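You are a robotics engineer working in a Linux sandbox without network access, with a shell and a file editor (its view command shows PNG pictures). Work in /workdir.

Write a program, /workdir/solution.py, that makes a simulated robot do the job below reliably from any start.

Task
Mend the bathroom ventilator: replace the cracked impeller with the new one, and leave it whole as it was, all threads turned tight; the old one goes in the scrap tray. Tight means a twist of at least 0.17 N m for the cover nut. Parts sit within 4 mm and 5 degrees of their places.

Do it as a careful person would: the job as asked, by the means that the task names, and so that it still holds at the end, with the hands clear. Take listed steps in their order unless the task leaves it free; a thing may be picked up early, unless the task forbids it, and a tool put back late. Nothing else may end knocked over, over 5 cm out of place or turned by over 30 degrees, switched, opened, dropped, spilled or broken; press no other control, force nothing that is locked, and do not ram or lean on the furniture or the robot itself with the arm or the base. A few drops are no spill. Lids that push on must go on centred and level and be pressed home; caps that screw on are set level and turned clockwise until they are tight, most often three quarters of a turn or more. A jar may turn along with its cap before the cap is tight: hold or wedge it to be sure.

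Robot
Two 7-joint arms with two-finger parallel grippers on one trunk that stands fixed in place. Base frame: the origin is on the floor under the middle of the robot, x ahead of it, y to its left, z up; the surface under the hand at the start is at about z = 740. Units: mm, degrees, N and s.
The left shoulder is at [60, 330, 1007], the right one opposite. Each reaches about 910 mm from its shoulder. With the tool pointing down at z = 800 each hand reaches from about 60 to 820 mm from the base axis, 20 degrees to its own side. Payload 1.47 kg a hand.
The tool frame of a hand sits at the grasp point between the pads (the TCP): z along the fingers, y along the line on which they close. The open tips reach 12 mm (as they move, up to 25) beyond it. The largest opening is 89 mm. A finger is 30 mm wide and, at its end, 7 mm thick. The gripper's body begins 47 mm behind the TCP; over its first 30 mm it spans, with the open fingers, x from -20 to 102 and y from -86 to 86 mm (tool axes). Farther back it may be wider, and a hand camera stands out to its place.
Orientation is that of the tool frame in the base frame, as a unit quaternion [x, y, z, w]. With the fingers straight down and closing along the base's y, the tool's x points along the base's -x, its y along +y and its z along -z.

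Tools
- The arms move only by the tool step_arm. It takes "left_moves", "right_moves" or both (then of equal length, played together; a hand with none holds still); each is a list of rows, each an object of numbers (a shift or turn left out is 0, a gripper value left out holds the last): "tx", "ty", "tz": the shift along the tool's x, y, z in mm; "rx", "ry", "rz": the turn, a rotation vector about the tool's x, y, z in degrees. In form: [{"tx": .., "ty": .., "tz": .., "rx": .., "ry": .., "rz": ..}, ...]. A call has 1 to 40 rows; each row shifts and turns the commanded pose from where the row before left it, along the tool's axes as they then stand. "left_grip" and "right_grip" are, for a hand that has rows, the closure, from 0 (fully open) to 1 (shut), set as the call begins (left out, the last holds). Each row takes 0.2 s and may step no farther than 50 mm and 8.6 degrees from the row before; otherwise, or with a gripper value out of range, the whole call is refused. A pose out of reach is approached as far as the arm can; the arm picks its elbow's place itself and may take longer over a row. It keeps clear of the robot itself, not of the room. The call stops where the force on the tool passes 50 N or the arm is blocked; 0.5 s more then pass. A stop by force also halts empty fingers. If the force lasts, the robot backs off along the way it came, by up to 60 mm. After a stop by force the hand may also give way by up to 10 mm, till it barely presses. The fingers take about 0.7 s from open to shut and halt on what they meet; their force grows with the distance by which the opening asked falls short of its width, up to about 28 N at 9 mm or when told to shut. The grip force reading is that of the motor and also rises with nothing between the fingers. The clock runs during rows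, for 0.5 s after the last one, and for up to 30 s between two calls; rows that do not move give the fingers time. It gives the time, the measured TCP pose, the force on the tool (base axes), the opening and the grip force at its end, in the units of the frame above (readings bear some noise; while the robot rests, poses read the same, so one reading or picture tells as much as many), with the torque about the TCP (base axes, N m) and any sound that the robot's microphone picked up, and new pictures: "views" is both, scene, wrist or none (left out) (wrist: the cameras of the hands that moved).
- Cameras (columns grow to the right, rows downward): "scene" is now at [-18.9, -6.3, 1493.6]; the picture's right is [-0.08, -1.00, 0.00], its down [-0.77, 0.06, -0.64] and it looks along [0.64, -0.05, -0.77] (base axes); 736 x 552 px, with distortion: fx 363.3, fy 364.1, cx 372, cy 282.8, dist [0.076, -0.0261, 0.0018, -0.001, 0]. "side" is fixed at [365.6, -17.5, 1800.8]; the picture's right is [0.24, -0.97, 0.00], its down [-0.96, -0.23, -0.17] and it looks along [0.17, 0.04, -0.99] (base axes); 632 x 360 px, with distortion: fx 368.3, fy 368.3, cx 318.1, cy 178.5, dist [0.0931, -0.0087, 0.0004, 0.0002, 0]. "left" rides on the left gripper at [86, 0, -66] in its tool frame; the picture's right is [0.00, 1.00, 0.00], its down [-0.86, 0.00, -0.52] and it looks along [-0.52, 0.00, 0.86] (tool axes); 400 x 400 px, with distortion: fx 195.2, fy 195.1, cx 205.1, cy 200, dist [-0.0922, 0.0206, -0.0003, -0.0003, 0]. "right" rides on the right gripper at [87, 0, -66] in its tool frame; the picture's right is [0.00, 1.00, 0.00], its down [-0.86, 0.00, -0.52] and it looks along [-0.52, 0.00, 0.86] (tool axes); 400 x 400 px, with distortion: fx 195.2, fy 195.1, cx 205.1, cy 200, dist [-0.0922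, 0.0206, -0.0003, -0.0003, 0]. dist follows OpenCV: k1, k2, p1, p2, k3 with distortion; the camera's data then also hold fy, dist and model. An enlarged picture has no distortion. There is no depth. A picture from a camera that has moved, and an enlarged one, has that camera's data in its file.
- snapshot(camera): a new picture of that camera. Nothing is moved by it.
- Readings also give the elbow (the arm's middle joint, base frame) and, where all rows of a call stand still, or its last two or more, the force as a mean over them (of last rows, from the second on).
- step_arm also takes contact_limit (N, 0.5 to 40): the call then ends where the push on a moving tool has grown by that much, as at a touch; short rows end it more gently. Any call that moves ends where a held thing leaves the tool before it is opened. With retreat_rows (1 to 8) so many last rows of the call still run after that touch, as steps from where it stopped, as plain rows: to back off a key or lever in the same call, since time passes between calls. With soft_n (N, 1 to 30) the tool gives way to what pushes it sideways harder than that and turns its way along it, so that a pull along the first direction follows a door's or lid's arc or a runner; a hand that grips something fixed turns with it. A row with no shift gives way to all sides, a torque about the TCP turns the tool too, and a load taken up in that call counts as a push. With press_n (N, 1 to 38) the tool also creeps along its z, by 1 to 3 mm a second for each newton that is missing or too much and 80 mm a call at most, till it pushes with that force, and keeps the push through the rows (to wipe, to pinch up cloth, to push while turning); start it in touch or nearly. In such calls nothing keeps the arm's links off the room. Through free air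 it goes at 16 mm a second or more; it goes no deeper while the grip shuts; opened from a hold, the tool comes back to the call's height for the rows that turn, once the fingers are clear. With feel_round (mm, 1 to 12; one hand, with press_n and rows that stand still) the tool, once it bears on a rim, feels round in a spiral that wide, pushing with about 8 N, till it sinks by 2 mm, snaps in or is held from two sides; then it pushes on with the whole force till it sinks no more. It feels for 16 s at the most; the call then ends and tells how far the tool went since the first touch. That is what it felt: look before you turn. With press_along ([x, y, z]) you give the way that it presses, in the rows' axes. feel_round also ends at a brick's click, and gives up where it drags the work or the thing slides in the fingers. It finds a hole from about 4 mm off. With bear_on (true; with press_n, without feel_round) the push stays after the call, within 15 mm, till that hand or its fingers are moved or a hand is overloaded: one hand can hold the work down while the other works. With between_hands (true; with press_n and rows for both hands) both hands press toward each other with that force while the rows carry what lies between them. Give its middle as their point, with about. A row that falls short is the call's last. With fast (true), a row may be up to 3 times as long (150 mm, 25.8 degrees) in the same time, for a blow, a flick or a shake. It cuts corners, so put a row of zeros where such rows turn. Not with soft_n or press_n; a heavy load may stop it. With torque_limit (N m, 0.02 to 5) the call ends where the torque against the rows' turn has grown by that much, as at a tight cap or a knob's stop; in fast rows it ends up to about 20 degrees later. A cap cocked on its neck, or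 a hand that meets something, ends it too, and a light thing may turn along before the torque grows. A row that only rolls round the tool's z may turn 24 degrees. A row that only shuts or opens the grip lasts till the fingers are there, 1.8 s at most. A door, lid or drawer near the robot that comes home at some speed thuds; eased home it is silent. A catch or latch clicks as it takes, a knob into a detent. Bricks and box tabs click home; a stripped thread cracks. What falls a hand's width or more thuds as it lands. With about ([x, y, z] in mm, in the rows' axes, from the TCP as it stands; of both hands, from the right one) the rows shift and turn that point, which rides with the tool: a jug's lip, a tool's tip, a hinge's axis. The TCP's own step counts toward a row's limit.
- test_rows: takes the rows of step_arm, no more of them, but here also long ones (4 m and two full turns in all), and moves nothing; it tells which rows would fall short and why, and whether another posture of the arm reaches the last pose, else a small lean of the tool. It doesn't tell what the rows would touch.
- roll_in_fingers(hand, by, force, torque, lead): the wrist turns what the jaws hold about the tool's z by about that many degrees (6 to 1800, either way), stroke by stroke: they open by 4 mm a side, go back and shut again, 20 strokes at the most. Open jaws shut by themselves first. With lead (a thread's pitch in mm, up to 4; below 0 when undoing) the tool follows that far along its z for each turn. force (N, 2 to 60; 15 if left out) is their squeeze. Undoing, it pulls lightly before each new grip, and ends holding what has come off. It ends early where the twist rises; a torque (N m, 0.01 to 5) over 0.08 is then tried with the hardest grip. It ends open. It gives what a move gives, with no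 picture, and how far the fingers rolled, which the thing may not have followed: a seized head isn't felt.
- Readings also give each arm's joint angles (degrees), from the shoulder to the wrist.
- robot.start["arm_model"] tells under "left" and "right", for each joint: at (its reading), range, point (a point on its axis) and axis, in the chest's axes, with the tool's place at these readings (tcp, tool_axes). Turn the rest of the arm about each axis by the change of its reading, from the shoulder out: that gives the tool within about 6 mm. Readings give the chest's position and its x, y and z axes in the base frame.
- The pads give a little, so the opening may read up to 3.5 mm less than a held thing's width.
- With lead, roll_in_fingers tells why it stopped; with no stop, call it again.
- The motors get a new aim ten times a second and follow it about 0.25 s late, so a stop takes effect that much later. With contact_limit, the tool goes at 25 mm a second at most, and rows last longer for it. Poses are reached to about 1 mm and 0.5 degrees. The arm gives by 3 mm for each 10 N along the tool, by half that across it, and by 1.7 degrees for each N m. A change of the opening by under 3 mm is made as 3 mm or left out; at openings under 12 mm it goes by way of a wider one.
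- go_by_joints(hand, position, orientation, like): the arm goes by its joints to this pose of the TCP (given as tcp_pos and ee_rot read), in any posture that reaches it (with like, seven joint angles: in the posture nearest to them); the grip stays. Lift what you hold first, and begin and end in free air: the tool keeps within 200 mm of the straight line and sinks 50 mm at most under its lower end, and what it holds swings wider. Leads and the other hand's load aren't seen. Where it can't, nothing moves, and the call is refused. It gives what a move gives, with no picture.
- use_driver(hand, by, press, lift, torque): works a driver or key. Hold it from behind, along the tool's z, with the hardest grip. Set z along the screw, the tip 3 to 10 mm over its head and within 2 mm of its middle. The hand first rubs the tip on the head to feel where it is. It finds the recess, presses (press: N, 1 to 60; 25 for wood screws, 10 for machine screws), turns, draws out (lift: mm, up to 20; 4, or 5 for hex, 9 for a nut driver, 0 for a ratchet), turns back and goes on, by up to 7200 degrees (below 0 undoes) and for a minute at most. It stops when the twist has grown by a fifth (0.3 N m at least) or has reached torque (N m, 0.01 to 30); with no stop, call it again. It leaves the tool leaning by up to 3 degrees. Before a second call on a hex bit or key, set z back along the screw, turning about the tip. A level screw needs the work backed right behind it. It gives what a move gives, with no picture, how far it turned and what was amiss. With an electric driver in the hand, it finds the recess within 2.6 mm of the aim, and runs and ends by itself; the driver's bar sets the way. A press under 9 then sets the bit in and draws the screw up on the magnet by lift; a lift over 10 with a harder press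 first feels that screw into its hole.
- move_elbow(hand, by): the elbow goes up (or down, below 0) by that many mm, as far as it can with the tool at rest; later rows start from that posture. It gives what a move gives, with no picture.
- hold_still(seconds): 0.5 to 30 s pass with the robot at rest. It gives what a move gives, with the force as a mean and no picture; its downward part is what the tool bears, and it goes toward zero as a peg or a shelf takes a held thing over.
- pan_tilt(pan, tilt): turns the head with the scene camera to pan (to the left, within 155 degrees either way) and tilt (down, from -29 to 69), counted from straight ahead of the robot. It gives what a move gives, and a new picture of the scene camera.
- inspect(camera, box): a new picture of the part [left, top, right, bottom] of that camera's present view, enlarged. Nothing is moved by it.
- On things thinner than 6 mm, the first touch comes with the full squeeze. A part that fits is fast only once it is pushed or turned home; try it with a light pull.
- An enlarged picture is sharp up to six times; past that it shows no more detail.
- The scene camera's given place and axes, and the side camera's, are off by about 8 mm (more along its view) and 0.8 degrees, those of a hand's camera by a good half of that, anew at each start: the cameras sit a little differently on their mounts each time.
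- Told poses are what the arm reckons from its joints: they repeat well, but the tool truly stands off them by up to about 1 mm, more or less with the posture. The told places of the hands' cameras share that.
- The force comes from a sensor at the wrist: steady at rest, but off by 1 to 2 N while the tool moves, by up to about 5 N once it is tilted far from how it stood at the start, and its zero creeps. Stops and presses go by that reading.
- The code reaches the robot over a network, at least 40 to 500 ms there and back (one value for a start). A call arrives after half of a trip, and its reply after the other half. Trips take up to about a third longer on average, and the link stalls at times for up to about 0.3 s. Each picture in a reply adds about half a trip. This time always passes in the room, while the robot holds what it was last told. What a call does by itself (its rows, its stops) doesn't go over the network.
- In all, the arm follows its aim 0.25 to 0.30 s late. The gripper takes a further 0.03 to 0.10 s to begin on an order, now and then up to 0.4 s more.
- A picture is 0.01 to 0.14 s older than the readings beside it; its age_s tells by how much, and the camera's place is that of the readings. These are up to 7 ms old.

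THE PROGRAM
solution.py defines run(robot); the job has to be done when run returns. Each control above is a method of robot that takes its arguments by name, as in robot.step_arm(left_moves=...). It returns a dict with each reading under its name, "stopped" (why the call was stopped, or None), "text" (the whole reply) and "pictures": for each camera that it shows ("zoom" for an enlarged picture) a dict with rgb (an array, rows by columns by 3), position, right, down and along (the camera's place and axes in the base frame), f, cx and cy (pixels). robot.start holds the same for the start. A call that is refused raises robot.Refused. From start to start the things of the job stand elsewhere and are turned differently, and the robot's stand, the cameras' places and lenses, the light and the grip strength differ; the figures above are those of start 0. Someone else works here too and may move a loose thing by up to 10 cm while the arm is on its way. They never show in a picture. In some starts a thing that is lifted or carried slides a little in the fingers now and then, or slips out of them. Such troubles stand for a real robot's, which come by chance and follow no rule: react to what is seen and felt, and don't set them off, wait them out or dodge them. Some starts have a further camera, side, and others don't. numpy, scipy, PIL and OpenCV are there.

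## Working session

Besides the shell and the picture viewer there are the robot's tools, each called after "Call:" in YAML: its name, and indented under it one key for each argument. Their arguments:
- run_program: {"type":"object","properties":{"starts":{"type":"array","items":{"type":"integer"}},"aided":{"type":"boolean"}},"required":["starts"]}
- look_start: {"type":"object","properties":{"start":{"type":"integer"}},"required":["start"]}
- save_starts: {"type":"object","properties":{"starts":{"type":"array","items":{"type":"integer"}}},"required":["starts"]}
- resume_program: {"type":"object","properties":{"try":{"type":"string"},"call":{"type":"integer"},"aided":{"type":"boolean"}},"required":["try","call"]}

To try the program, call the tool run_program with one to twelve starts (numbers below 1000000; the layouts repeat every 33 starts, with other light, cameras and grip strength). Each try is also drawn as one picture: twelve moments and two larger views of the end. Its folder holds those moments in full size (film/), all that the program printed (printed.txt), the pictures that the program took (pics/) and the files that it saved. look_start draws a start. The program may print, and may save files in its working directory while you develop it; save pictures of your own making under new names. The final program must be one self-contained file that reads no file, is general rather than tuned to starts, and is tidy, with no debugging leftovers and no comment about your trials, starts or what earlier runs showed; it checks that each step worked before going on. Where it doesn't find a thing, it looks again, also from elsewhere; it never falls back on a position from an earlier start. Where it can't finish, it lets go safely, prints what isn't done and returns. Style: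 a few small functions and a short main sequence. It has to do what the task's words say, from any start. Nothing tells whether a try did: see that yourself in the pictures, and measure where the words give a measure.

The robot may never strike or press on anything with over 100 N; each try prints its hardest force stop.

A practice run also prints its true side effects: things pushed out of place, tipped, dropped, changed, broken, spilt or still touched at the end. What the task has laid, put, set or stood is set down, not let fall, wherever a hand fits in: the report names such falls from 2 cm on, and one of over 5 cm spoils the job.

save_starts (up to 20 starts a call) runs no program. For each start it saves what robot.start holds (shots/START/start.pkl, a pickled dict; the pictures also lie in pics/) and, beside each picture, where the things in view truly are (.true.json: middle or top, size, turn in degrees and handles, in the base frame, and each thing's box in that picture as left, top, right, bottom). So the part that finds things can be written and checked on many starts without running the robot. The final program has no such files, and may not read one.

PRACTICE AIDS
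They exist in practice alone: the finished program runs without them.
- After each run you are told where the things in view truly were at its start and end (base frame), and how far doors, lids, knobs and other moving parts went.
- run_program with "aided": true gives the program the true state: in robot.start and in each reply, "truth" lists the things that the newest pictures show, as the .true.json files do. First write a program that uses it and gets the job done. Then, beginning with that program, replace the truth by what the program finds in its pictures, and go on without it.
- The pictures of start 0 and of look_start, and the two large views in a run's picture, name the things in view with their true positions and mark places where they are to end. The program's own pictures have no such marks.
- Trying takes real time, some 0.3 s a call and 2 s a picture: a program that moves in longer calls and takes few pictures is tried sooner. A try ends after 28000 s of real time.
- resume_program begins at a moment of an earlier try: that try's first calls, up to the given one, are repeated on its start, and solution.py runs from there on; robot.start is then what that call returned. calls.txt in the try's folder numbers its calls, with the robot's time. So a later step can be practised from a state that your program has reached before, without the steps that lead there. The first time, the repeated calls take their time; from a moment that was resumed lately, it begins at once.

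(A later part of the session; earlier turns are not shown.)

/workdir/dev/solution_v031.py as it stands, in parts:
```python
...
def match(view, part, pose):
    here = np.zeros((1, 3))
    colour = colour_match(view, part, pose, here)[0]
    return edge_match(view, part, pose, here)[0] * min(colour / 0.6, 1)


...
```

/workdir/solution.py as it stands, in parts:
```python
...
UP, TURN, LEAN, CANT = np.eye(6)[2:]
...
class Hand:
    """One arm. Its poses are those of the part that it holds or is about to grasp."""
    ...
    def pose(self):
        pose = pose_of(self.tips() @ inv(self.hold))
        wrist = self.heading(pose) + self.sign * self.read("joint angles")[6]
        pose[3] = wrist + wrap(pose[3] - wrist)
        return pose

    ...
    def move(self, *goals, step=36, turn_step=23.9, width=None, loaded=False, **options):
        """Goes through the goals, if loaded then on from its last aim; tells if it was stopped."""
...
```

View /workdir/runs/031_start26/film.png

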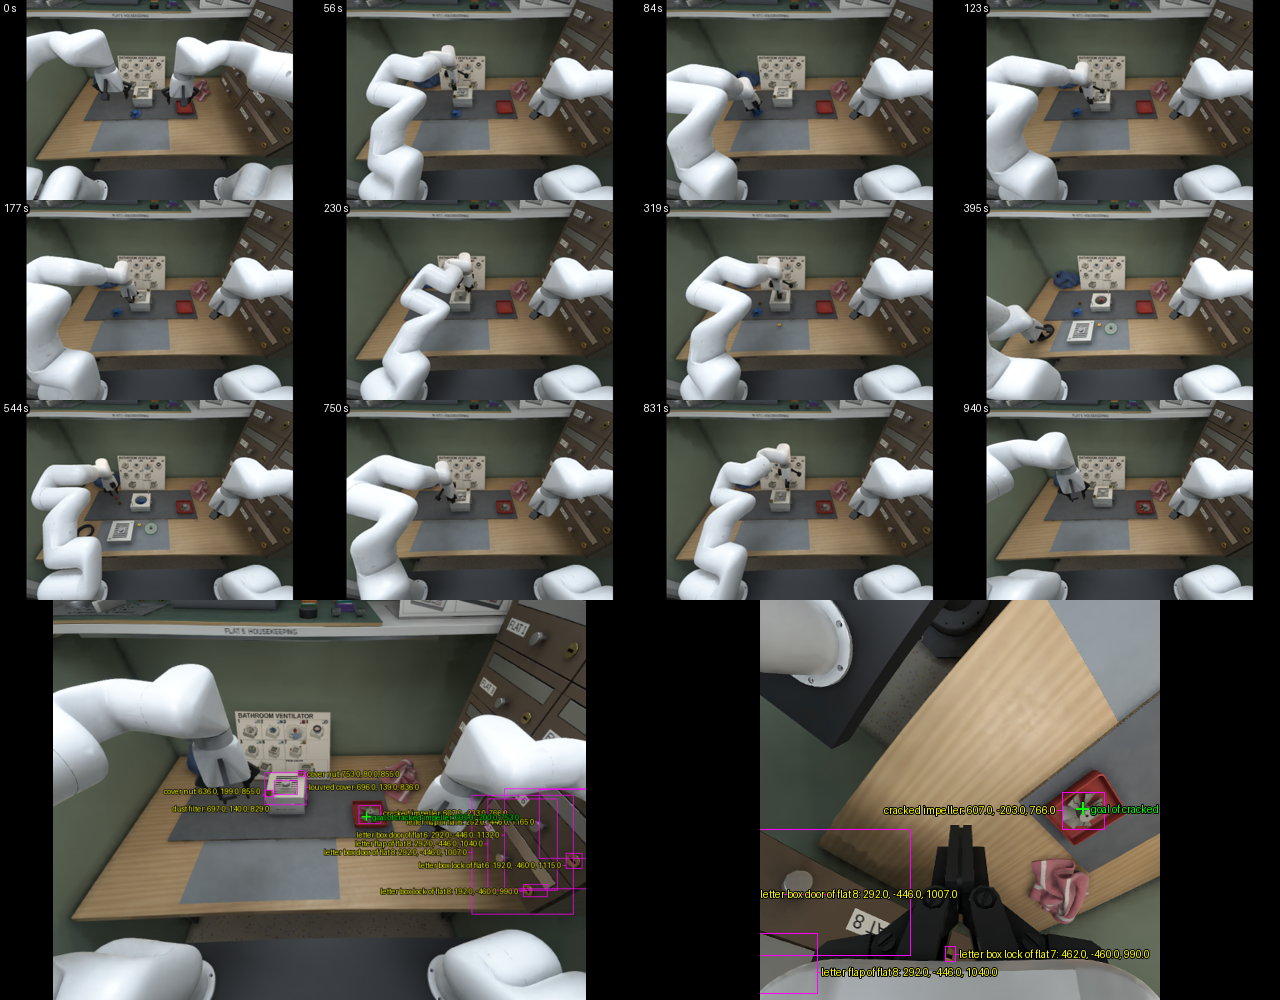

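Call:
run_program:
  starts: [32,56,101,202,303,412]

```text
start 32: the program ran to its end; ended at 994 s after 451 calls; force stops 0; side effects: none; picture: runs/032_start32/film.png
truly, at the start (base frame, mm): new impeller middle [502.0, 98.0, 762.0], turned -166.0 degrees; inlet ring middle [645.0, 90.0, 814.0], turned -90.0 degrees; dust filter middle [645.0, 90.0, 829.0], turned -90.0 degrees; louvred cover middle [645.0, 90.0, 836.0], turned -90.0 degrees; cover nut middle [586.0, 149.0, 855.0], turned -90.0 degrees; cover nut middle [704.0, 31.0, 855.0], turned -90.0 degrees; scrap top [555.0, -250.0, 753.0], turned -90.0 degrees; scrap tray middle [555.0, -250.0, 762.0], turned -90.0 degrees; letter flap of flat 7 middle [512.0, -496.0, 1040.0], turned to -0.0 degrees (shut 0.0, open 80.0); letter box door of flat 7 middle [512.0, -496.0, 1007.0], turned to 0.0 degrees (shut 0.0, open 88.0); letter box door of flat 5 middle [512.0, -496.0, 1132.0], turned to 0.0 degrees (shut 0.0, open 88.0); letter box lock of flat 5 middle [412.0, -510.0, 1115.0], turned to 0.0 degrees (shut 0.0, open 90.0); letter box lock of flat 7 middle [412.0, -510.0, 990.0], turned to 0.0 degrees (shut 0.0, open 90.0); letter flap of flat 8 middle [242.0, -496.0, 1040.0], turned to -0.0 degrees (shut 0.0, open 80.0); letter box door of flat 8 middle [242.0, -496.0, 1007.0], turned to 0.0 degrees (shut 0.0, open 88.0); letter box door of flat 6 middle [242.0, -496.0, 1132.0], turned to 0.0 degrees (shut 0.0, open 88.0)
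truly, at the end (base frame, mm): new impeller middle [644.0, 89.0, 784.0], turned 66.0 degrees; inlet ring middle [645.0, 90.0, 814.0], turned -90.0 degrees; dust filter middle [646.0, 90.0, 829.0], turned -90.0 degrees; louvred cover middle [645.0, 89.0, 836.0], turned -90.0 degrees; cover nut middle [586.0, 149.0, 855.0], turned -23.0 degrees; cover nut middle [703.0, 31.0, 855.0], turned 40.0 degrees; cracked impeller middle [558.0, -252.0, 766.0], turned 175.0 degrees; scrap top [555.0, -250.0, 753.0], turned -90.0 degrees; letter box door of flat 8 middle [242.0, -496.0, 1007.0], turned to 0.0 degrees (shut 0.0, open 88.0); letter flap of flat 8 middle [242.0, -496.0, 1040.0], turned to -0.0 degrees (shut 0.0, open 80.0); letter box lock of flat 7 middle [412.0, -510.0, 990.0], turned to 0.0 degrees (shut 0.0, open 90.0); letter box door of flat 6 middle [242.0, -496.0, 1132.0], turned to 0.0 degrees (shut 0.0, open 88.0); letter box lock of flat 5 middle [412.0, -510.0, 1115.0], turned to 0.0 degrees (shut 0.0, open 90.0); letter flap of flat 6 middle [242.0, -496.0, 1165.0], turned to -0.0 degrees (shut 0.0, open 80.0); letter box door of flat 7 middle [512.0, -496.0, 1007.0], turned to 0.0 degrees (shut 0.0, open 88.0); letter flap of flat 7 middle [512.0, -496.0, 1040.0], turned to -0.0 degrees (shut 0.0, open 80.0)
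truly, parts that move: letter flap of flat 7 turns from 0 (shut) to 80 (open) degrees: -0 at the start, -0 to -0 on the way, -0 at the end; letter box door of flat 7 turns from 0 (shut) to 88 (open) degrees: 0 at the start, 0 to 0 on the way, 0 at the end; letter box door of flat 5 turns from 0 (shut) to 88 (open) degrees: 0 at the start, 0 to 0 on the way, 0 at the end; letter box lock of flat 5 turns from 0 (shut) to 90 (open) degrees: 0 at the start, 0 to 0 on the way, 0 at the end; letter box lock of flat 7 turns from 0 (shut) to 90 (open) degrees: 0 at the start, 0 to 0 on the way, 0 at the end; letter flap of flat 8 turns from 0 (shut) to 80 (open) degrees: -0 at the start, -0 to -0 on the way, -0 at the end; letter box door of flat 8 turns from 0 (shut) to 88 (open) degrees: 0 at the start, 0 to 0 on the way, 0 at the end; letter box door of flat 6 turns from 0 (shut) to 88 (open) degrees: 0 at the start, 0 to 0 on the way, 0 at the end
tighten far cover nut: the far cover nut is not down on the cover

start 56: the program ran to its end; ended at 943 s after 427 calls; force stops 1, the hardest at 50 N; side effects: none; picture: runs/032_start56/film.png
truly, at the start (base frame, mm): new impeller middle [458.0, -16.0, 762.0], turned -118.0 degrees; inlet ring middle [645.0, 90.0, 814.0], turned -90.0 degrees; dust filter middle [645.0, 90.0, 829.0], turned -90.0 degrees; louvred cover middle [645.0, 90.0, 836.0], turned -90.0 degrees; cover nut middle [586.0, 149.0, 855.0], turned -90.0 degrees; cover nut middle [704.0, 31.0, 855.0], turned -90.0 degrees; scrap top [555.0, -250.0, 753.0], turned -90.0 degrees; scrap tray middle [555.0, -250.0, 762.0], turned -90.0 degrees; letter flap of flat 7 middle [512.0, -496.0, 1040.0], turned to -0.0 degrees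 (shut 0.0, open 80.0); letter box door of flat 7 middle [512.0, -496.0, 1007.0], turned to 0.0 degrees (shut 0.0, open 88.0); letter box door of flat 5 middle [512.0, -496.0, 1132.0], turned to 0.0 degrees (shut 0.0, open 88.0); ventilator housing middle [645.0, 84.0, 807.0], turned -90.0 degrees; letter box lock of flat 7 middle [412.0, -510.0, 990.0], turned to 0.0 degrees (shut 0.0, open 90.0); letter box lock of flat 5 middle [412.0, -510.0, 1115.0], turned to 0.0 degrees (shut 0.0, open 90.0); letter flap of flat 5 middle [512.0, -496.0, 1165.0], turned to -0.0 degrees (shut 0.0, open 80.0); work board middle [615.0, 90.0, 744.0], turned -90.0 degrees
truly, at the end (base frame, mm): new impeller middle [645.0, 88.0, 784.0], turned 110.0 degrees; inlet ring middle [645.0, 89.0, 814.0], turned -89.0 degrees; dust filter middle [643.0, 89.0, 829.0], turned -90.0 degrees; louvred cover middle [645.0, 89.0, 836.0], turned -90.0 degrees; cover nut middle [586.0, 149.0, 855.0], turned -21.0 degrees; cover nut middle [704.0, 30.0, 855.0], turned -26.0 degrees; cracked impeller middle [555.0, -252.0, 766.0], turned 174.0 degrees; scrap top [555.0, -250.0, 753.0], turned -90.0 degrees; letter box door of flat 8 middle [242.0, -496.0, 1007.0], turned to 0.0 degrees (shut 0.0, open 88.0); letter flap of flat 8 middle [242.0, -496.0, 1040.0], turned to -0.0 degrees (shut 0.0, open 80.0); letter box lock of flat 7 middle [412.0, -510.0, 990.0], turned to 0.0 degrees (shut 0.0, open 90.0); letter box door of flat 6 middle [242.0, -496.0, 1132.0], turned to 0.0 degrees (shut 0.0, open 88.0); letter box lock of flat 5 middle [412.0, -510.0, 1115.0], turned to 0.0 degrees (shut 0.0, open 90.0); letter flap of flat 6 middle [242.0, -496.0, 1165.0], turned to -0.0 degrees (shut 0.0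, open 80.0); letter box door of flat 7 middle [512.0, -496.0, 1007.0], turned to 0.0 degrees (shut 0.0, open 88.0); letter flap of flat 7 middle [512.0, -496.0, 1040.0], turned to -0.0 degrees (shut 0.0, open 80.0)
truly, parts that move: letter flap of flat 7 turns from 0 (shut) to 80 (open) degrees: -0 at the start, -0 to -0 on the way, -0 at the end; letter box door of flat 7 turns from 0 (shut) to 88 (open) degrees: 0 at the start, 0 to 0 on the way, 0 at the end; letter box door of flat 5 turns from 0 (shut) to 88 (open) degrees: 0 at the start, 0 to 0 on the way, 0 at the end; letter box lock of flat 7 turns from 0 (shut) to 90 (open) degrees: 0 at the start, 0 to 0 on the way, 0 at the end; letter box lock of flat 5 turns from 0 (shut) to 90 (open) degrees: 0 at the start, 0 to 0 on the way, 0 at the end; letter flap of flat 5 turns from 0 (shut) to 80 (open) degrees: -0 at the start, -0 to -0 on the way, -0 at the end; letter box door of flat 8 turns from 0 (shut) to 88 (open) degrees: 0 at the start, 0 to 0 on the way, 0 at the end; letter flap of flat 8 turns from 0 (shut) to 80 (open) degrees: -0 at the start, -0 to -0 on the way, -0 at the end

start 101: the program ran to its end; ended at 843 s after 441 calls; force stops 0; side effects: none; picture: runs/032_start101/film.png
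truly, at the start (base frame, mm): new impeller middle [603.0, 232.0, 762.0], turned -77.0 degrees; inlet ring middle [645.0, 90.0, 814.0], turned -90.0 degrees; dust filter middle [645.0, 90.0, 829.0], turned -90.0 degrees; louvred cover middle [645.0, 90.0, 836.0], turned -90.0 degrees; cover nut middle [586.0, 149.0, 855.0], turned -90.0 degrees; cover nut middle [704.0, 31.0, 855.0], turned -90.0 degrees; scrap top [550.0, -136.0, 753.0], turned 160.0 degrees; scrap tray middle [550.0, -136.0, 762.0], turned 160.0 degrees; letter box lock of flat 5 middle [412.0, -510.0, 1115.0], turned to 0.0 degrees (shut 0.0, open 90.0); letter box door of flat 5 middle [512.0, -496.0, 1132.0], turned to 0.0 degrees (shut 0.0, open 88.0); letter box door of flat 6 middle [242.0, -496.0, 1132.0], turned to 0.0 degrees (shut 0.0, open 88.0); letter flap of flat 5 middle [512.0, -496.0, 1165.0], turned to -0.0 degrees (shut 0.0, open 80.0); letter flap of flat 6 middle [242.0, -496.0, 1165.0], turned to -0.0 degrees (shut 0.0, open 80.0); letter flap of flat 7 middle [512.0, -496.0, 1040.0], turned to -0.0 degrees (shut 0.0, open 80.0); letter flap of flat 8 middle [242.0, -496.0, 1040.0], turned to -0.0 degrees (shut 0.0, open 80.0); letter box lock of flat 7 middle [412.0, -510.0, 990.0], turned to 0.0 degrees (shut 0.0, open 90.0)
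truly, at the end (base frame, mm): new impeller middle [645.0, 92.0, 784.0], turned -121.0 degrees; inlet ring middle [644.0, 91.0, 814.0], turned -89.0 degrees; dust filter middle [645.0, 91.0, 829.0], turned -81.0 degrees; louvred cover middle [645.0, 91.0, 836.0], turned -90.0 degrees; cover nut middle [585.0, 149.0, 855.0], turned -21.0 degrees; cover nut middle [704.0, 32.0, 855.0], turned 44.0 degrees; cracked impeller middle [555.0, -138.0, 766.0], turned -179.0 degrees; scrap top [550.0, -136.0, 753.0], turned 160.0 degrees; letter box door of flat 8 middle [242.0, -496.0, 1007.0], turned to 0.0 degrees (shut 0.0, open 88.0); letter flap of flat 8 middle [242.0, -496.0, 1040.0], turned to -0.0 degrees (shut 0.0, open 80.0); letter box lock of flat 7 middle [412.0, -510.0, 990.0], turned to 0.0 degrees (shut 0.0, open 90.0); letter box door of flat 6 middle [242.0, -496.0, 1132.0], turned to 0.0 degrees (shut 0.0, open 88.0); letter flap of flat 6 middle [242.0, -496.0, 1165.0], turned to -0.0 degrees (shut 0.0, open 80.0); letter box door of flat 7 middle [512.0, -496.0, 1007.0], turned to 0.0 degrees (shut 0.0, open 88.0); letter flap of flat 7 middle [512.0, -496.0, 1040.0], turned to -0.0 degrees (shut 0.0, open 80.0); letter box lock of flat 8 middle [142.0, -510.0, 990.0], turned to 0.0 degrees (shut 0.0, open 90.0)
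truly, parts that move: letter box lock of flat 5 turns from 0 (shut) to 90 (open) degrees: 0 at the start, 0 to 0 on the way, 0 at the end; letter box door of flat 5 turns from 0 (shut) to 88 (open) degrees: 0 at the start, 0 to 0 on the way, 0 at the end; letter box door of flat 6 turns from 0 (shut) to 88 (open) degrees: 0 at the start, 0 to 0 on the way, 0 at the end; letter flap of flat 5 turns from 0 (shut) to 80 (open) degrees: -0 at the start, -0 to -0 on the way, -0 at the end; letter flap of flat 6 turns from 0 (shut) to 80 (open) degrees: -0 at the start, -0 to -0 on the way, -0 at the end; letter flap of flat 7 turns from 0 (shut) to 80 (open) degrees: -0 at the start, -0 to -0 on the way, -0 at the end; letter flap of flat 8 turns from 0 (shut) to 80 (open) degrees: -0 at the start, -0 to -0 on the way, -0 at the end; letter box lock of flat 7 turns from 0 (shut) to 90 (open) degrees: 0 at the start, 0 to 0 on the way, 0 at the end

start 202: the program ran to its end; ended at 845 s after 430 calls; force stops 1, the hardest at 50 N; side effects: none; picture: runs/032_start202/film.png
truly, at the start (base frame, mm): new impeller middle [466.0, -64.0, 762.0], turned 70.0 degrees; inlet ring middle [645.0, 90.0, 814.0], turned -90.0 degrees; dust filter middle [645.0, 90.0, 829.0], turned -90.0 degrees; louvred cover middle [645.0, 90.0, 836.0], turned -90.0 degrees; cover nut middle [586.0, 149.0, 855.0], turned -90.0 degrees; cover nut middle [704.0, 31.0, 855.0], turned -90.0 degrees; scrap top [555.0, -250.0, 753.0], turned -90.0 degrees; letter box lock of flat 5 middle [412.0, -510.0, 1115.0], turned to 0.0 degrees (shut 0.0, open 90.0); letter box door of flat 6 middle [242.0, -496.0, 1132.0], turned to 0.0 degrees (shut 0.0, open 88.0); letter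 flap of flat 6 middle [242.0, -496.0, 1165.0], turned to -0.0 degrees (shut 0.0, open 80.0); letter box door of flat 5 middle [512.0, -496.0, 1132.0], turned to 0.0 degrees (shut 0.0, open 88.0); letter flap of flat 5 middle [512.0, -496.0, 1165.0], turned to -0.0 degrees (shut 0.0, open 80.0); letter flap of flat 8 middle [242.0, -496.0, 1040.0], turned to -0.0 degrees (shut 0.0, open 80.0); letter flap of flat 7 middle [512.0, -496.0, 1040.0], turned to -0.0 degrees (shut 0.0, open 80.0); letter box lock of flat 7 middle [412.0, -510.0, 990.0], turned to 0.0 degrees (shut 0.0, open 90.0); letter box door of flat 8 middle [242.0, -496.0, 1007.0], turned to 0.0 degrees (shut 0.0, open 88.0)
truly, at the end (base frame, mm): new impeller middle [646.0, 91.0, 784.0], turned -155.0 degrees; inlet ring middle [646.0, 89.0, 814.0], turned -90.0 degrees; dust filter middle [646.0, 89.0, 829.0], turned -90.0 degrees; louvred cover middle [646.0, 89.0, 836.0], turned -90.0 degrees; cover nut middle [586.0, 149.0, 855.0], turned -24.0 degrees; cover nut middle [704.0, 31.0, 855.0], turned 41.0 degrees; cracked impeller middle [556.0, -253.0, 766.0], turned 175.0 degrees; scrap top [555.0, -250.0, 753.0], turned -90.0 degrees; letter box door of flat 8 middle [242.0, -496.0, 1007.0], turned to 0.0 degrees (shut 0.0, open 88.0); letter flap of flat 8 middle [242.0, -496.0, 1040.0], turned to -0.0 degrees (shut 0.0, open 80.0); letter box lock of flat 7 middle [412.0, -510.0, 990.0], turned to 0.0 degrees (shut 0.0, open 90.0); letter box door of flat 6 middle [242.0, -496.0, 1132.0], turned to 0.0 degrees (shut 0.0, open 88.0); letter box lock of flat 5 middle [412.0, -510.0, 1115.0], turned to 0.0 degrees (shut 0.0, open 90.0); letter flap of flat 6 middle [242.0, -496.0, 1165.0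], turned to -0.0 degrees (shut 0.0, open 80.0); letter box door of flat 7 middle [512.0, -496.0, 1007.0], turned to 0.0 degrees (shut 0.0, open 88.0); letter flap of flat 7 middle [512.0, -496.0, 1040.0], turned to -0.0 degrees (shut 0.0, open 80.0)
truly, parts that move: letter box lock of flat 5 turns from 0 (shut) to 90 (open) degrees: 0 at the start, 0 to 0 on the way, 0 at the end; letter box door of flat 6 turns from 0 (shut) to 88 (open) degrees: 0 at the start, 0 to 0 on the way, 0 at the end; letter flap of flat 6 turns from 0 (shut) to 80 (open) degrees: -0 at the start, -0 to -0 on the way, -0 at the end; letter box door of flat 5 turns from 0 (shut) to 88 (open) degrees: 0 at the start, 0 to 0 on the way, 0 at the end; letter flap of flat 5 turns from 0 (shut) to 80 (open) degrees: -0 at the start, -0 to -0 on the way, -0 at the end; letter flap of flat 8 turns from 0 (shut) to 80 (open) degrees: -0 at the start, -0 to -0 on the way, -0 at the end; letter flap of flat 7 turns from 0 (shut) to 80 (open) degrees: -0 at the start, -0 to -0 on the way, -0 at the end; letter box lock of flat 7 turns from 0 (shut) to 90 (open) degrees: 0 at the start, 0 to 0 on the way, 0 at the end

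start 303: the program ran to its end; ended at 836 s after 440 calls; force stops 0; side effects: none; picture: runs/032_start303/film.png
truly, at the start (base frame, mm): new impeller middle [518.0, 65.0, 762.0], turned -136.0 degrees; inlet ring middle [695.0, 140.0, 814.0], turned -90.0 degrees; dust filter middle [695.0, 140.0, 829.0], turned -90.0 degrees; louvred cover middle [695.0, 140.0, 836.0], turned -90.0 degrees; cover nut middle [636.0, 199.0, 855.0], turned -90.0 degrees; cover nut middle [754.0, 81.0, 855.0], turned -90.0 degrees; scrap top [605.0, -200.0, 753.0], turned -90.0 degrees; letter box door of flat 6 middle [292.0, -446.0, 1132.0], turned to 0.0 degrees (shut 0.0, open 88.0); letter flap of flat 6 middle [292.0, -446.0, 1165.0], turned to -0.0 degrees (shut 0.0, open 80.0); letter flap of flat 8 middle [292.0, -446.0, 1040.0], turned to -0.0 degrees (shut 0.0, open 80.0); letter box lock of flat 5 middle [462.0, -460.0, 1115.0], turned to 0.0 degrees (shut 0.0, open 90.0); letter box door of flat 8 middle [292.0, -446.0, 1007.0], turned to 0.0 degrees (shut 0.0, open 88.0); letter box lock of flat 7 middle [462.0, -460.0, 990.0], turned to 0.0 degrees (shut 0.0, open 90.0); letter box door of flat 5 middle [562.0, -446.0, 1132.0], turned to 0.0 degrees (shut 0.0, open 88.0); letter box lock of flat 6 middle [192.0, -460.0, 1115.0], turned to 0.0 degrees (shut 0.0, open 90.0); letter flap of flat 5 middle [562.0, -446.0, 1165.0], turned to -0.0 degrees (shut 0.0, open 80.0)
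truly, at the end (base frame, mm): new impeller middle [694.0, 138.0, 784.0], turned 87.0 degrees; inlet ring middle [695.0, 140.0, 814.0], turned -90.0 degrees; dust filter middle [697.0, 141.0, 829.0], turned -91.0 degrees; louvred cover middle [695.0, 139.0, 836.0], turned -90.0 degrees; cover nut middle [636.0, 199.0, 855.0], turned 30.0 degrees; cover nut middle [753.0, 80.0, 855.0], turned -26.0 degrees; cracked impeller middle [608.0, -203.0, 766.0], turned -180.0 degrees; scrap top [605.0, -200.0, 753.0], turned -90.0 degrees; letter box door of flat 8 middle [292.0, -446.0, 1007.0], turned to 0.0 degrees (shut 0.0, open 88.0); letter flap of flat 8 middle [292.0, -446.0, 1040.0], turned to -0.0 degrees (shut 0.0, open 80.0); letter box door of flat 6 middle [292.0, -446.0, 1132.0], turned to 0.0 degrees (shut 0.0, open 88.0); letter flap of flat 6 middle [292.0, -446.0, 1165.0], turned to -0.0 degrees (shut 0.0, open 80.0); letter box lock of flat 7 middle [462.0, -460.0, 990.0], turned to 0.0 degrees (shut 0.0, open 90.0); letter box lock of flat 8 middle [192.0, -460.0, 990.0], turned to 0.0 degrees (shut 0.0, open 90.0); letter box lock of flat 5 middle [462.0, -460.0, 1115.0], turned to 0.0 degrees (shut 0.0, open 90.0); letter box lock of flat 6 middle [192.0, -460.0, 1115.0], turned to 0.0 degrees (shut 0.0, open 90.0)
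truly, parts that move: letter box door of flat 6 turns from 0 (shut) to 88 (open) degrees: 0 at the start, 0 to 0 on the way, 0 at the end; letter flap of flat 6 turns from 0 (shut) to 80 (open) degrees: -0 at the start, -0 to -0 on the way, -0 at the end; letter flap of flat 8 turns from 0 (shut) to 80 (open) degrees: -0 at the start, -0 to -0 on the way, -0 at the end; letter box lock of flat 5 turns from 0 (shut) to 90 (open) degrees: 0 at the start, 0 to 0 on the way, 0 at the end; letter box door of flat 8 turns from 0 (shut) to 88 (open) degrees: 0 at the start, 0 to 0 on the way, 0 at the end; letter box lock of flat 7 turns from 0 (shut) to 90 (open) degrees: 0 at the start, 0 to 0 on the way, 0 at the end; letter box door of flat 5 turns from 0 (shut) to 88 (open) degrees: 0 at the start, 0 to 0 on the way, 0 at the end; letter box lock of flat 6 turns from 0 (shut) to 90 (open) degrees: 0 at the start, 0 to 0 on the way, 0 at the end

start 412: the program ran to its end; ended at 923 s after 442 calls; force stops 0; side effects: none; picture: runs/032_start412/film.png
truly, at the start (base frame, mm): new impeller middle [551.0, 139.0, 762.0], turned 6.0 degrees; inlet ring middle [695.0, 140.0, 814.0], turned -90.0 degrees; dust filter middle [695.0, 140.0, 829.0], turned -90.0 degrees; louvred cover middle [695.0, 140.0, 836.0], turned -90.0 degrees; cover nut middle [636.0, 199.0, 855.0], turned -90.0 degrees; cover nut middle [754.0, 81.0, 855.0], turned -90.0 degrees; scrap top [605.0, -200.0, 753.0], turned -90.0 degrees; letter box lock of flat 7 middle [462.0, -460.0, 990.0], turned to 0.0 degrees (shut 0.0, open 90.0); letter box lock of flat 5 middle [462.0, -460.0, 1115.0], turned to 0.0 degrees (shut 0.0, open 90.0); letter flap of flat 7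 middle [562.0, -446.0, 1040.0], turned to -0.0 degrees (shut 0.0, open 80.0); letter box door of flat 7 middle [562.0, -446.0, 1007.0], turned to 0.0 degrees (shut 0.0, open 88.0); letter flap of flat 8 middle [292.0, -446.0, 1040.0], turned to -0.0 degrees (shut 0.0, open 80.0); letter box door of flat 8 middle [292.0, -446.0, 1007.0], turned to 0.0 degrees (shut 0.0, open 88.0); letter box door of flat 5 middle [562.0, -446.0, 1132.0], turned to 0.0 degrees (shut 0.0, open 88.0); letter box door of flat 6 middle [292.0, -446.0, 1132.0], turned to 0.0 degrees (shut 0.0, open 88.0); letter flap of flat 5 middle [562.0, -446.0, 1165.0], turned to -0.0 degrees (shut 0.0, open 80.0)
truly, at the end (base frame, mm): new impeller middle [696.0, 141.0, 784.0], turned -133.0 degrees; inlet ring middle [695.0, 141.0, 814.0], turned -90.0 degrees; dust filter middle [696.0, 140.0, 829.0], turned -85.0 degrees; louvred cover middle [696.0, 141.0, 836.0], turned -90.0 degrees; cover nut middle [635.0, 199.0, 855.0], turned 30.0 degrees; cover nut middle [754.0, 82.0, 855.0], turned -22.0 degrees; cracked impeller middle [608.0, -201.0, 766.0], turned -179.0 degrees; scrap top [605.0, -200.0, 753.0], turned -90.0 degrees; letter box door of flat 8 middle [292.0, -446.0, 1007.0], turned to 0.0 degrees (shut 0.0, open 88.0); letter flap of flat 8 middle [292.0, -446.0, 1040.0], turned to -0.0 degrees (shut 0.0, open 80.0); letter box door of flat 6 middle [292.0, -446.0, 1132.0], turned to 0.0 degrees (shut 0.0, open 88.0); letter flap of flat 6 middle [292.0, -446.0, 1165.0], turned to -0.0 degrees (shut 0.0, open 80.0); letter box lock of flat 7 middle [462.0, -460.0, 990.0], turned to 0.0 degrees (shut 0.0, open 90.0); letter box lock of flat 8 middle [192.0, -460.0, 990.0], turned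 to 0.0 degrees (shut 0.0, open 90.0); letter box lock of flat 5 middle [462.0, -460.0, 1115.0], turned to 0.0 degrees (shut 0.0, open 90.0); letter box lock of flat 6 middle [192.0, -460.0, 1115.0], turned to 0.0 degrees (shut 0.0, open 90.0)
truly, parts that move: letter box lock of flat 7 turns from 0 (shut) to 90 (open) degrees: 0 at the start, 0 to 0 on the way, 0 at the end; letter box lock of flat 5 turns from 0 (shut) to 90 (open) degrees: 0 at the start, 0 to 0 on the way, 0 at the end; letter flap of flat 7 turns from 0 (shut) to 80 (open) degrees: -0 at the start, -0 to -0 on the way, -0 at the end; letter box door of flat 7 turns from 0 (shut) to 88 (open) degrees: 0 at the start, 0 to 0 on the way, 0 at the end; letter flap of flat 8 turns from 0 (shut) to 80 (open) degrees: -0 at the start, -0 to -0 on the way, -0 at the end; letter box door of flat 8 turns from 0 (shut) to 88 (open) degrees: 0 at the start, 0 to 0 on the way, 0 at the end; letter box door of flat 5 turns from 0 (shut) to 88 (open) degrees: 0 at the start, 0 to 0 on the way, 0 at the end; letter box door of flat 6 turns from 0 (shut) to 88 (open) degrees: 0 at the start, 0 to 0 on the way, 0 at the end
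```

```bash
cd /workdir; grep -v -E "^[0-9]+ [0-9.]+ s [a-z_]+$" runs/032_start56/calls.txt | head; python - <<'E'
import re
for s in (56,202,101,303,32):
    L=[l.split() for l in open(f'/workdir/runs/032_start{s}/calls.txt') if re.match(r'\d+ ',l)]
    t=[float(l[1]) for l in L]; n=[l[3] for l in L]
    # find runs of >=13 step_arm following an inspect between call 170 and 260
    i=0
    for i in range(165,260):
        if n[i]=='inspect':
            j=i+1
            while n[j]=='step_arm': j+=1
            if j-i>11: print(s,L[i][0],' '.join('%.1f'%(t[k]-t[k-1]) for k in range(i+1,j)))
E
ls runs/032_start56/film runs/032_start56/pics | head -40; cat dev/b.sh; cat dev/debug.py; cat dev/exp_pull.py
```

```text
56 177 1.7 2.9 1.1 2.9 1.7 2.4 1.7 2.5 1.9 3.5 2.1 1.5 3.3
202 173 1.2 2.8 0.9 2.8 1.5 2.0 1.5 1.9 1.6 3.3 1.9 1.1 2.9
101 188 1.1 2.7 1.3 2.7 1.4 2.1 1.4 3.7 1.6 3.4 1.8 1.0 3.6
303 188 1.2 2.7 0.8 3.9 2.2 2.1 1.5 4.3 1.7 3.6 1.9 1.0 3.6
32 190 1.8 3.1 1.2 3.0 1.8 2.4 1.7 4.7 2.0 3.6 2.1 1.3 4.5
runs/032_start56/film:
00_0s.png
01_52s.png
02_77s.png
03_119s.png
04_176s.png
05_226s.png
06_318s.png
07_395s.png
08_542s.png
09_742s.png
10_826s.png
11_943s.png

runs/032_start56/pics:
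000_left.json
000_left.png
000_right.json
000_right.png
000_scene.json
000_scene.png
000_side.json
000_side.png
007_left.json
007_left.png
010_left.json
010_left.png
012_left.json
012_left.png
015_left.json
015_left.png
017_left.json
017_left.png
020_left.json
020_left.png
023_left.json
023_left.png
025_left.json
025_left.png
028_left.json
#!/bin/bash
# build solution.py with logging; args: [state file to resume] [step key to stop at]
cd /workdir; cat src/*.py dev/debug.py > solution.py
[ -n "$1" ] && echo "RESUME='/workdir/$1'" >> solution.py
[ -n "$2" ] && echo "UNTIL='$2'" >> solution.py
python3 -m py_compile solution.py


# ---- development logging
import time as _t, pickle as _p, traceback as _tb
_L=open('log.txt','w',buffering=1);_S={'n':0,'truth':[],'t0':_t.time(),'pic':0}
_f=lambda v,n=1:' '.join('%.*f'%(n,x) for x in np.ravel(v))
def _log(*a): print(*a,file=_L)
class _R:
    def __init__(s,r): s._r=r; s.start=r.start if 'left' in r.start.get('pictures',{}) else {**r.start,'pictures':r.snapshot(camera='left')['pictures']}; s.Refused=r.Refused
    def __getattr__(s,k):
        def call(**a):
            _S['n']+=1; r=getattr(s._r,k)(**a)
            if r.get('pictures'): _S['truth']=r.get('truth',[]); _S['pic']=_S['n']; _S['p']=list(r['pictures'].values())[0]
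            return r
        return call
_move=Hand.move
def _m(s,*g,**k):
    try: return _move(s,*g,**k)
    finally:
        r=s.reply; extra=[l[:150] for l in r['text'].split('\n') if l and not l.startswith(('left_','right_','left joints','right joints','stopped','chest','head','clock','stops so'))]
        who=[x.name for x in _tb.extract_stack()[-4:-1] if x.name not in('w','attempt','_m3')]
        _log('M',_S['n'],'%.0f'%r['clock'],s.side[0],'/'.join(who[-2:]),'@',_f(s.pose(),1),'|e',_f((s.pose()-g[-1])[:4]),'|F',_f(s.read('contact_force')),'|T',_f(s.read('wrist_torque')[2],2),'|w',s.read('gripper_width'),'|q',_f(s.read('joint angles')[:3],0),(r['stopped'] or '')[8:75],extra or '')
Hand.move=_m
_detect=detect
_N={'cover':'louvred cover','housing':'ventilator housing','near cover nut':'cover nut','far cover nut':'cover nut'}
def detect(view,part,guess,*a,**k):
    t=_t.time();pose,score=_detect(view,part,guess,*a,**k);t=_t.time()-t
    T=[x for x in _S['truth'] if x['name']==_N.get(part.name,part.name)];tr=''
    if T:
        x=min(T,key=lambda x:norm(np.array(x['centre'])-pose[:3]));mid=apply(part.body(pose),np.array([0,0,part.height/2]))
        tr='|true '+_f(x['centre'],0)+' tilt %s yaw %s err '%(x['tilt'],x['yaw'])+_f(mid-x['centre'])
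    _log('D',_S['pic'],part.name+'*'*part.tipped,'%.2f'%score,_f(pose),'|d',_f(pose-guess),'|free',_f(refine(view,part,pose)-pose) if score else '',tr,'%.1fs'%t)
    _p.dump((view.place,cv2.imencode('.png',view.clear)[1],part.name,guess,a,k,pose,_S['truth'],(cv2.imencode('.png',_S['p']['rgb'])[1],{k:v for k,v in _S['p'].items() if k!='rgb'})),open('d%03d.pkl'%_S['pic'],'wb'))
    return pose,score
_cal=calibrate
def calibrate(*a):
    r=_cal(*a);_log('C',_f(r[0],2),_f(r[1],2));return r
_attempt=attempt
def attempt(job,step,*parts,**k):
    _log('S',_S['n'],step.__name__,[p.name for p in parts],'real %.0f'%(_t.time()-_S['t0']))
    every=[*job.nuts,job.cover,job.filter,job.ring,job.cap,job.old,job.new,job.housing,job.tray]
    key=step.__name__+''.join(p.name for p in parts)
    if _S.get('resume'):
        st=_S['resume']
        if st['key']!=key: return True
        _S['resume']=None;job.hand.mount=st['mount'];job.fitted=set();job.home=st['home'][0] if type(st['home'])==tuple else st['home']
        for p in every:
            p.pose,p.seat,f=st['parts'][p.name];p.astray=p.pose is None
            if f: job.fitted.add(p)
    if _S.get('until')==key: _S['over']=True
    if _S.get('over'): return True
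    _p.dump(dict(key=key,home=job.home,mount=job.hand.mount,parts={p.name:(p.pose,p.seat,p in job.fitted) for p in every}),open('state%03d.pkl'%_S['n'],'wb'))
    def w(*a):
        try: step(*a)
        except Trouble as e: _log('X',_S['n'],e); raise
    w.__name__=step.__name__
    return _attempt(job,w,*parts,**k)
_run=run
RESUME=None;UNTIL=None
def run(robot):
    if RESUME: _S['resume']=_p.load(open(RESUME,'rb'));_S['n']=int(RESUME[-7:-4])
    _S['until']=UNTIL
    _run(_R(robot));_log('END real %.0f'%(_t.time()-_S['t0']))

def run(robot):
    L=Hand(robot,'left');R=Hand(robot,'right')
    print('0',robot.start['left_contact_force'],robot.start['right_contact_force'])
    for i in range(8):
        L.move(L.aim+2*UP,step=1,loaded=True);r=L.reply
        print(np.round(L.pose()[2],1),r['left_contact_force'],r['right_contact_force'],r['right_tcp_pos'][2],(r['stopped'] or '')[:90],'pop' in r['text'])
```

```bash
cd /workdir && cat > dev/exp_pull2.py <<'E'

def run(robot):
    L=Hand(robot,'left');R=Hand(robot,'right')
    print('0',robot.start['left_contact_force'],robot.start['right_contact_force'],np.round(L.pose(),1),np.round(R.pose(),1))
    L.move(L.aim+35*UP,step=2.5,loaded=True);r=L.reply
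    print(np.round(L.pose(),1),np.round(R.pose(),1),r['left_contact_force'],r['right_contact_force'])
    print([l for l in r['text'].split('\n') if not l.startswith(('left','right','chest','head'))])
E
cat src/*.py dev/exp_pull2.py > solution.py; sed -n 178,192p runs/032_start56/calls.txt; sed -n 174,186p runs/032_start202/calls.txt
```

```text
178 405.7 s step_arm
179 408.6 s step_arm
180 409.7 s step_arm
181 412.6 s step_arm
182 414.3 s step_arm
183 416.7 s step_arm
184 418.4 s step_arm
185 420.9 s step_arm
186 422.8 s step_arm
187 426.3 s step_arm
188 428.4 s step_arm
189 429.9 s step_arm
190 433.2 s step_arm
191 433.6 s inspect
192 435.2 s step_arm
174 363.4 s step_arm
175 366.2 s step_arm
176 367.1 s step_arm
177 369.9 s step_arm
178 371.4 s step_arm
179 373.4 s step_arm
180 374.9 s step_arm
181 376.8 s step_arm
182 378.4 s step_arm
183 381.7 s step_arm
184 383.6 s step_arm
185 384.7 s step_arm
186 387.6 s step_arm
```

Call:
resume_program:
  try: "032_start56"
  call: 184

```text
start 56: the program ran to its end; ended at 421 s after 1 calls; force stops 1, the hardest at 50 N; side effects: xf case is still touched; xf spinner is still touched; picture: runs/033_start56/film.png
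truly, at the start (base frame, mm): new impeller middle [458.0, -16.0, 762.0], turned -118.0 degrees; inlet ring middle [645.0, 90.0, 814.0], turned -90.0 degrees; dust filter middle [645.0, 90.0, 829.0], turned -90.0 degrees; louvred cover middle [645.0, 90.0, 836.0], turned -90.0 degrees; cover nut middle [586.0, 149.0, 855.0], turned -90.0 degrees; cover nut middle [704.0, 31.0, 855.0], turned -90.0 degrees; scrap top [555.0, -250.0, 753.0], turned -90.0 degrees; scrap tray middle [555.0, -250.0, 762.0], turned -90.0 degrees; letter flap of flat 7 middle [512.0, -496.0, 1040.0], turned to -0.0 degrees (shut 0.0, open 80.0); letter box door of flat 7 middle [512.0, -496.0, 1007.0], turned to 0.0 degrees (shut 0.0, open 88.0); letter box door of flat 5 middle [512.0, -496.0, 1132.0], turned to 0.0 degrees (shut 0.0, open 88.0); ventilator housing middle [645.0, 84.0, 807.0], turned -90.0 degrees; letter box lock of flat 7 middle [412.0, -510.0, 990.0], turned to 0.0 degrees (shut 0.0, open 90.0); letter box lock of flat 5 middle [412.0, -510.0, 1115.0], turned to 0.0 degrees (shut 0.0, open 90.0); letter flap of flat 5 middle [512.0, -496.0, 1165.0], turned to -0.0 degrees (shut 0.0, open 80.0); work board middle [615.0, 90.0, 744.0], turned -90.0 degrees
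truly, at the end (base frame, mm): new impeller middle [458.0, -16.0, 762.0], turned -118.0 degrees; inlet ring middle [357.0, 297.0, 749.0], turned -90.0 degrees; dust filter middle [567.0, 285.0, 759.0], turned -90.0 degrees; louvred cover middle [346.0, 124.0, 767.0], turned -90.0 degrees; spinner cap middle [624.0, 100.0, 809.0], turned -89.0 degrees; cover nut middle [727.0, 283.0, 757.0], turned -8.0 degrees; cover nut middle [659.0, 284.0, 757.0], turned -11.0 degrees; cracked impeller middle [625.0, 101.0, 784.0], turned -89.0 degrees; scrap top [555.0, -250.0, 753.0], turned -90.0 degrees; ventilator housing middle [625.0, 94.0, 807.0], turned -89.0 degrees; work board middle [615.0, 90.0, 744.0], turned -90.0 degrees; leaflet middle [890.0, 72.0, 873.0], turned -90.0 degrees; scrap tray middle [555.0, -250.0, 762.0], turned -90.0 degrees
truly, parts that move: letter flap of flat 7 turns from 0 (shut) to 80 (open) degrees: -0 at the start, -0 to -0 on the way, -0 at the end; letter box door of flat 7 turns from 0 (shut) to 88 (open) degrees: 0 at the start, 0 to 0 on the way, 0 at the end; letter box door of flat 5 turns from 0 (shut) to 88 (open) degrees: 0 at the start, 0 to 0 on the way, 0 at the end; letter box lock of flat 7 turns from 0 (shut) to 90 (open) degrees: 0 at the start, 0 to 0 on the way, 0 at the end; letter box lock of flat 5 turns from 0 (shut) to 90 (open) degrees: 0 at the start, 0 to 0 on the way, 0 at the end; letter flap of flat 5 turns from 0 (shut) to 80 (open) degrees: -0 at the start, -0 to -0 on the way, -0 at the end; letter box door of flat 8 turns from 0 (shut) to 88 (open) degrees: 0 at the start, 0 to 0 on the way, 0 at the end; letter flap of flat 8 turns from 0 (shut) to 80 (open) degrees: -0 at the start, -0 to -0 on the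 way, -0 at the end
0 [1.7, -0.1, -0.5] [-4.9, -2.1, 26.4] [624.9  98.  800.5  45.5  -0.    0. ] [ 5.821e+02  5.490e+01  8.117e+02  1.351e+02 -2.000e-01 -3.990e+01]
[ 6.236e+02  9.930e+01  8.049e+02  4.570e+01 -1.000e-01  2.000e-01] [ 5.821e+02  5.490e+01  8.117e+02  1.351e+02 -2.000e-01 -3.990e+01] [0.3, 0.0, 0.1] [0.0, -1.8, 2.4]
['clock: 420.8', 'heard: pop', 'stops so far: 1, the hardest at 50 N', 'stopped in row 8 (right hand): the force on the tool passed its limit at 50 N (the readings are from after the stop); the commanded pose is now the measured one']
```

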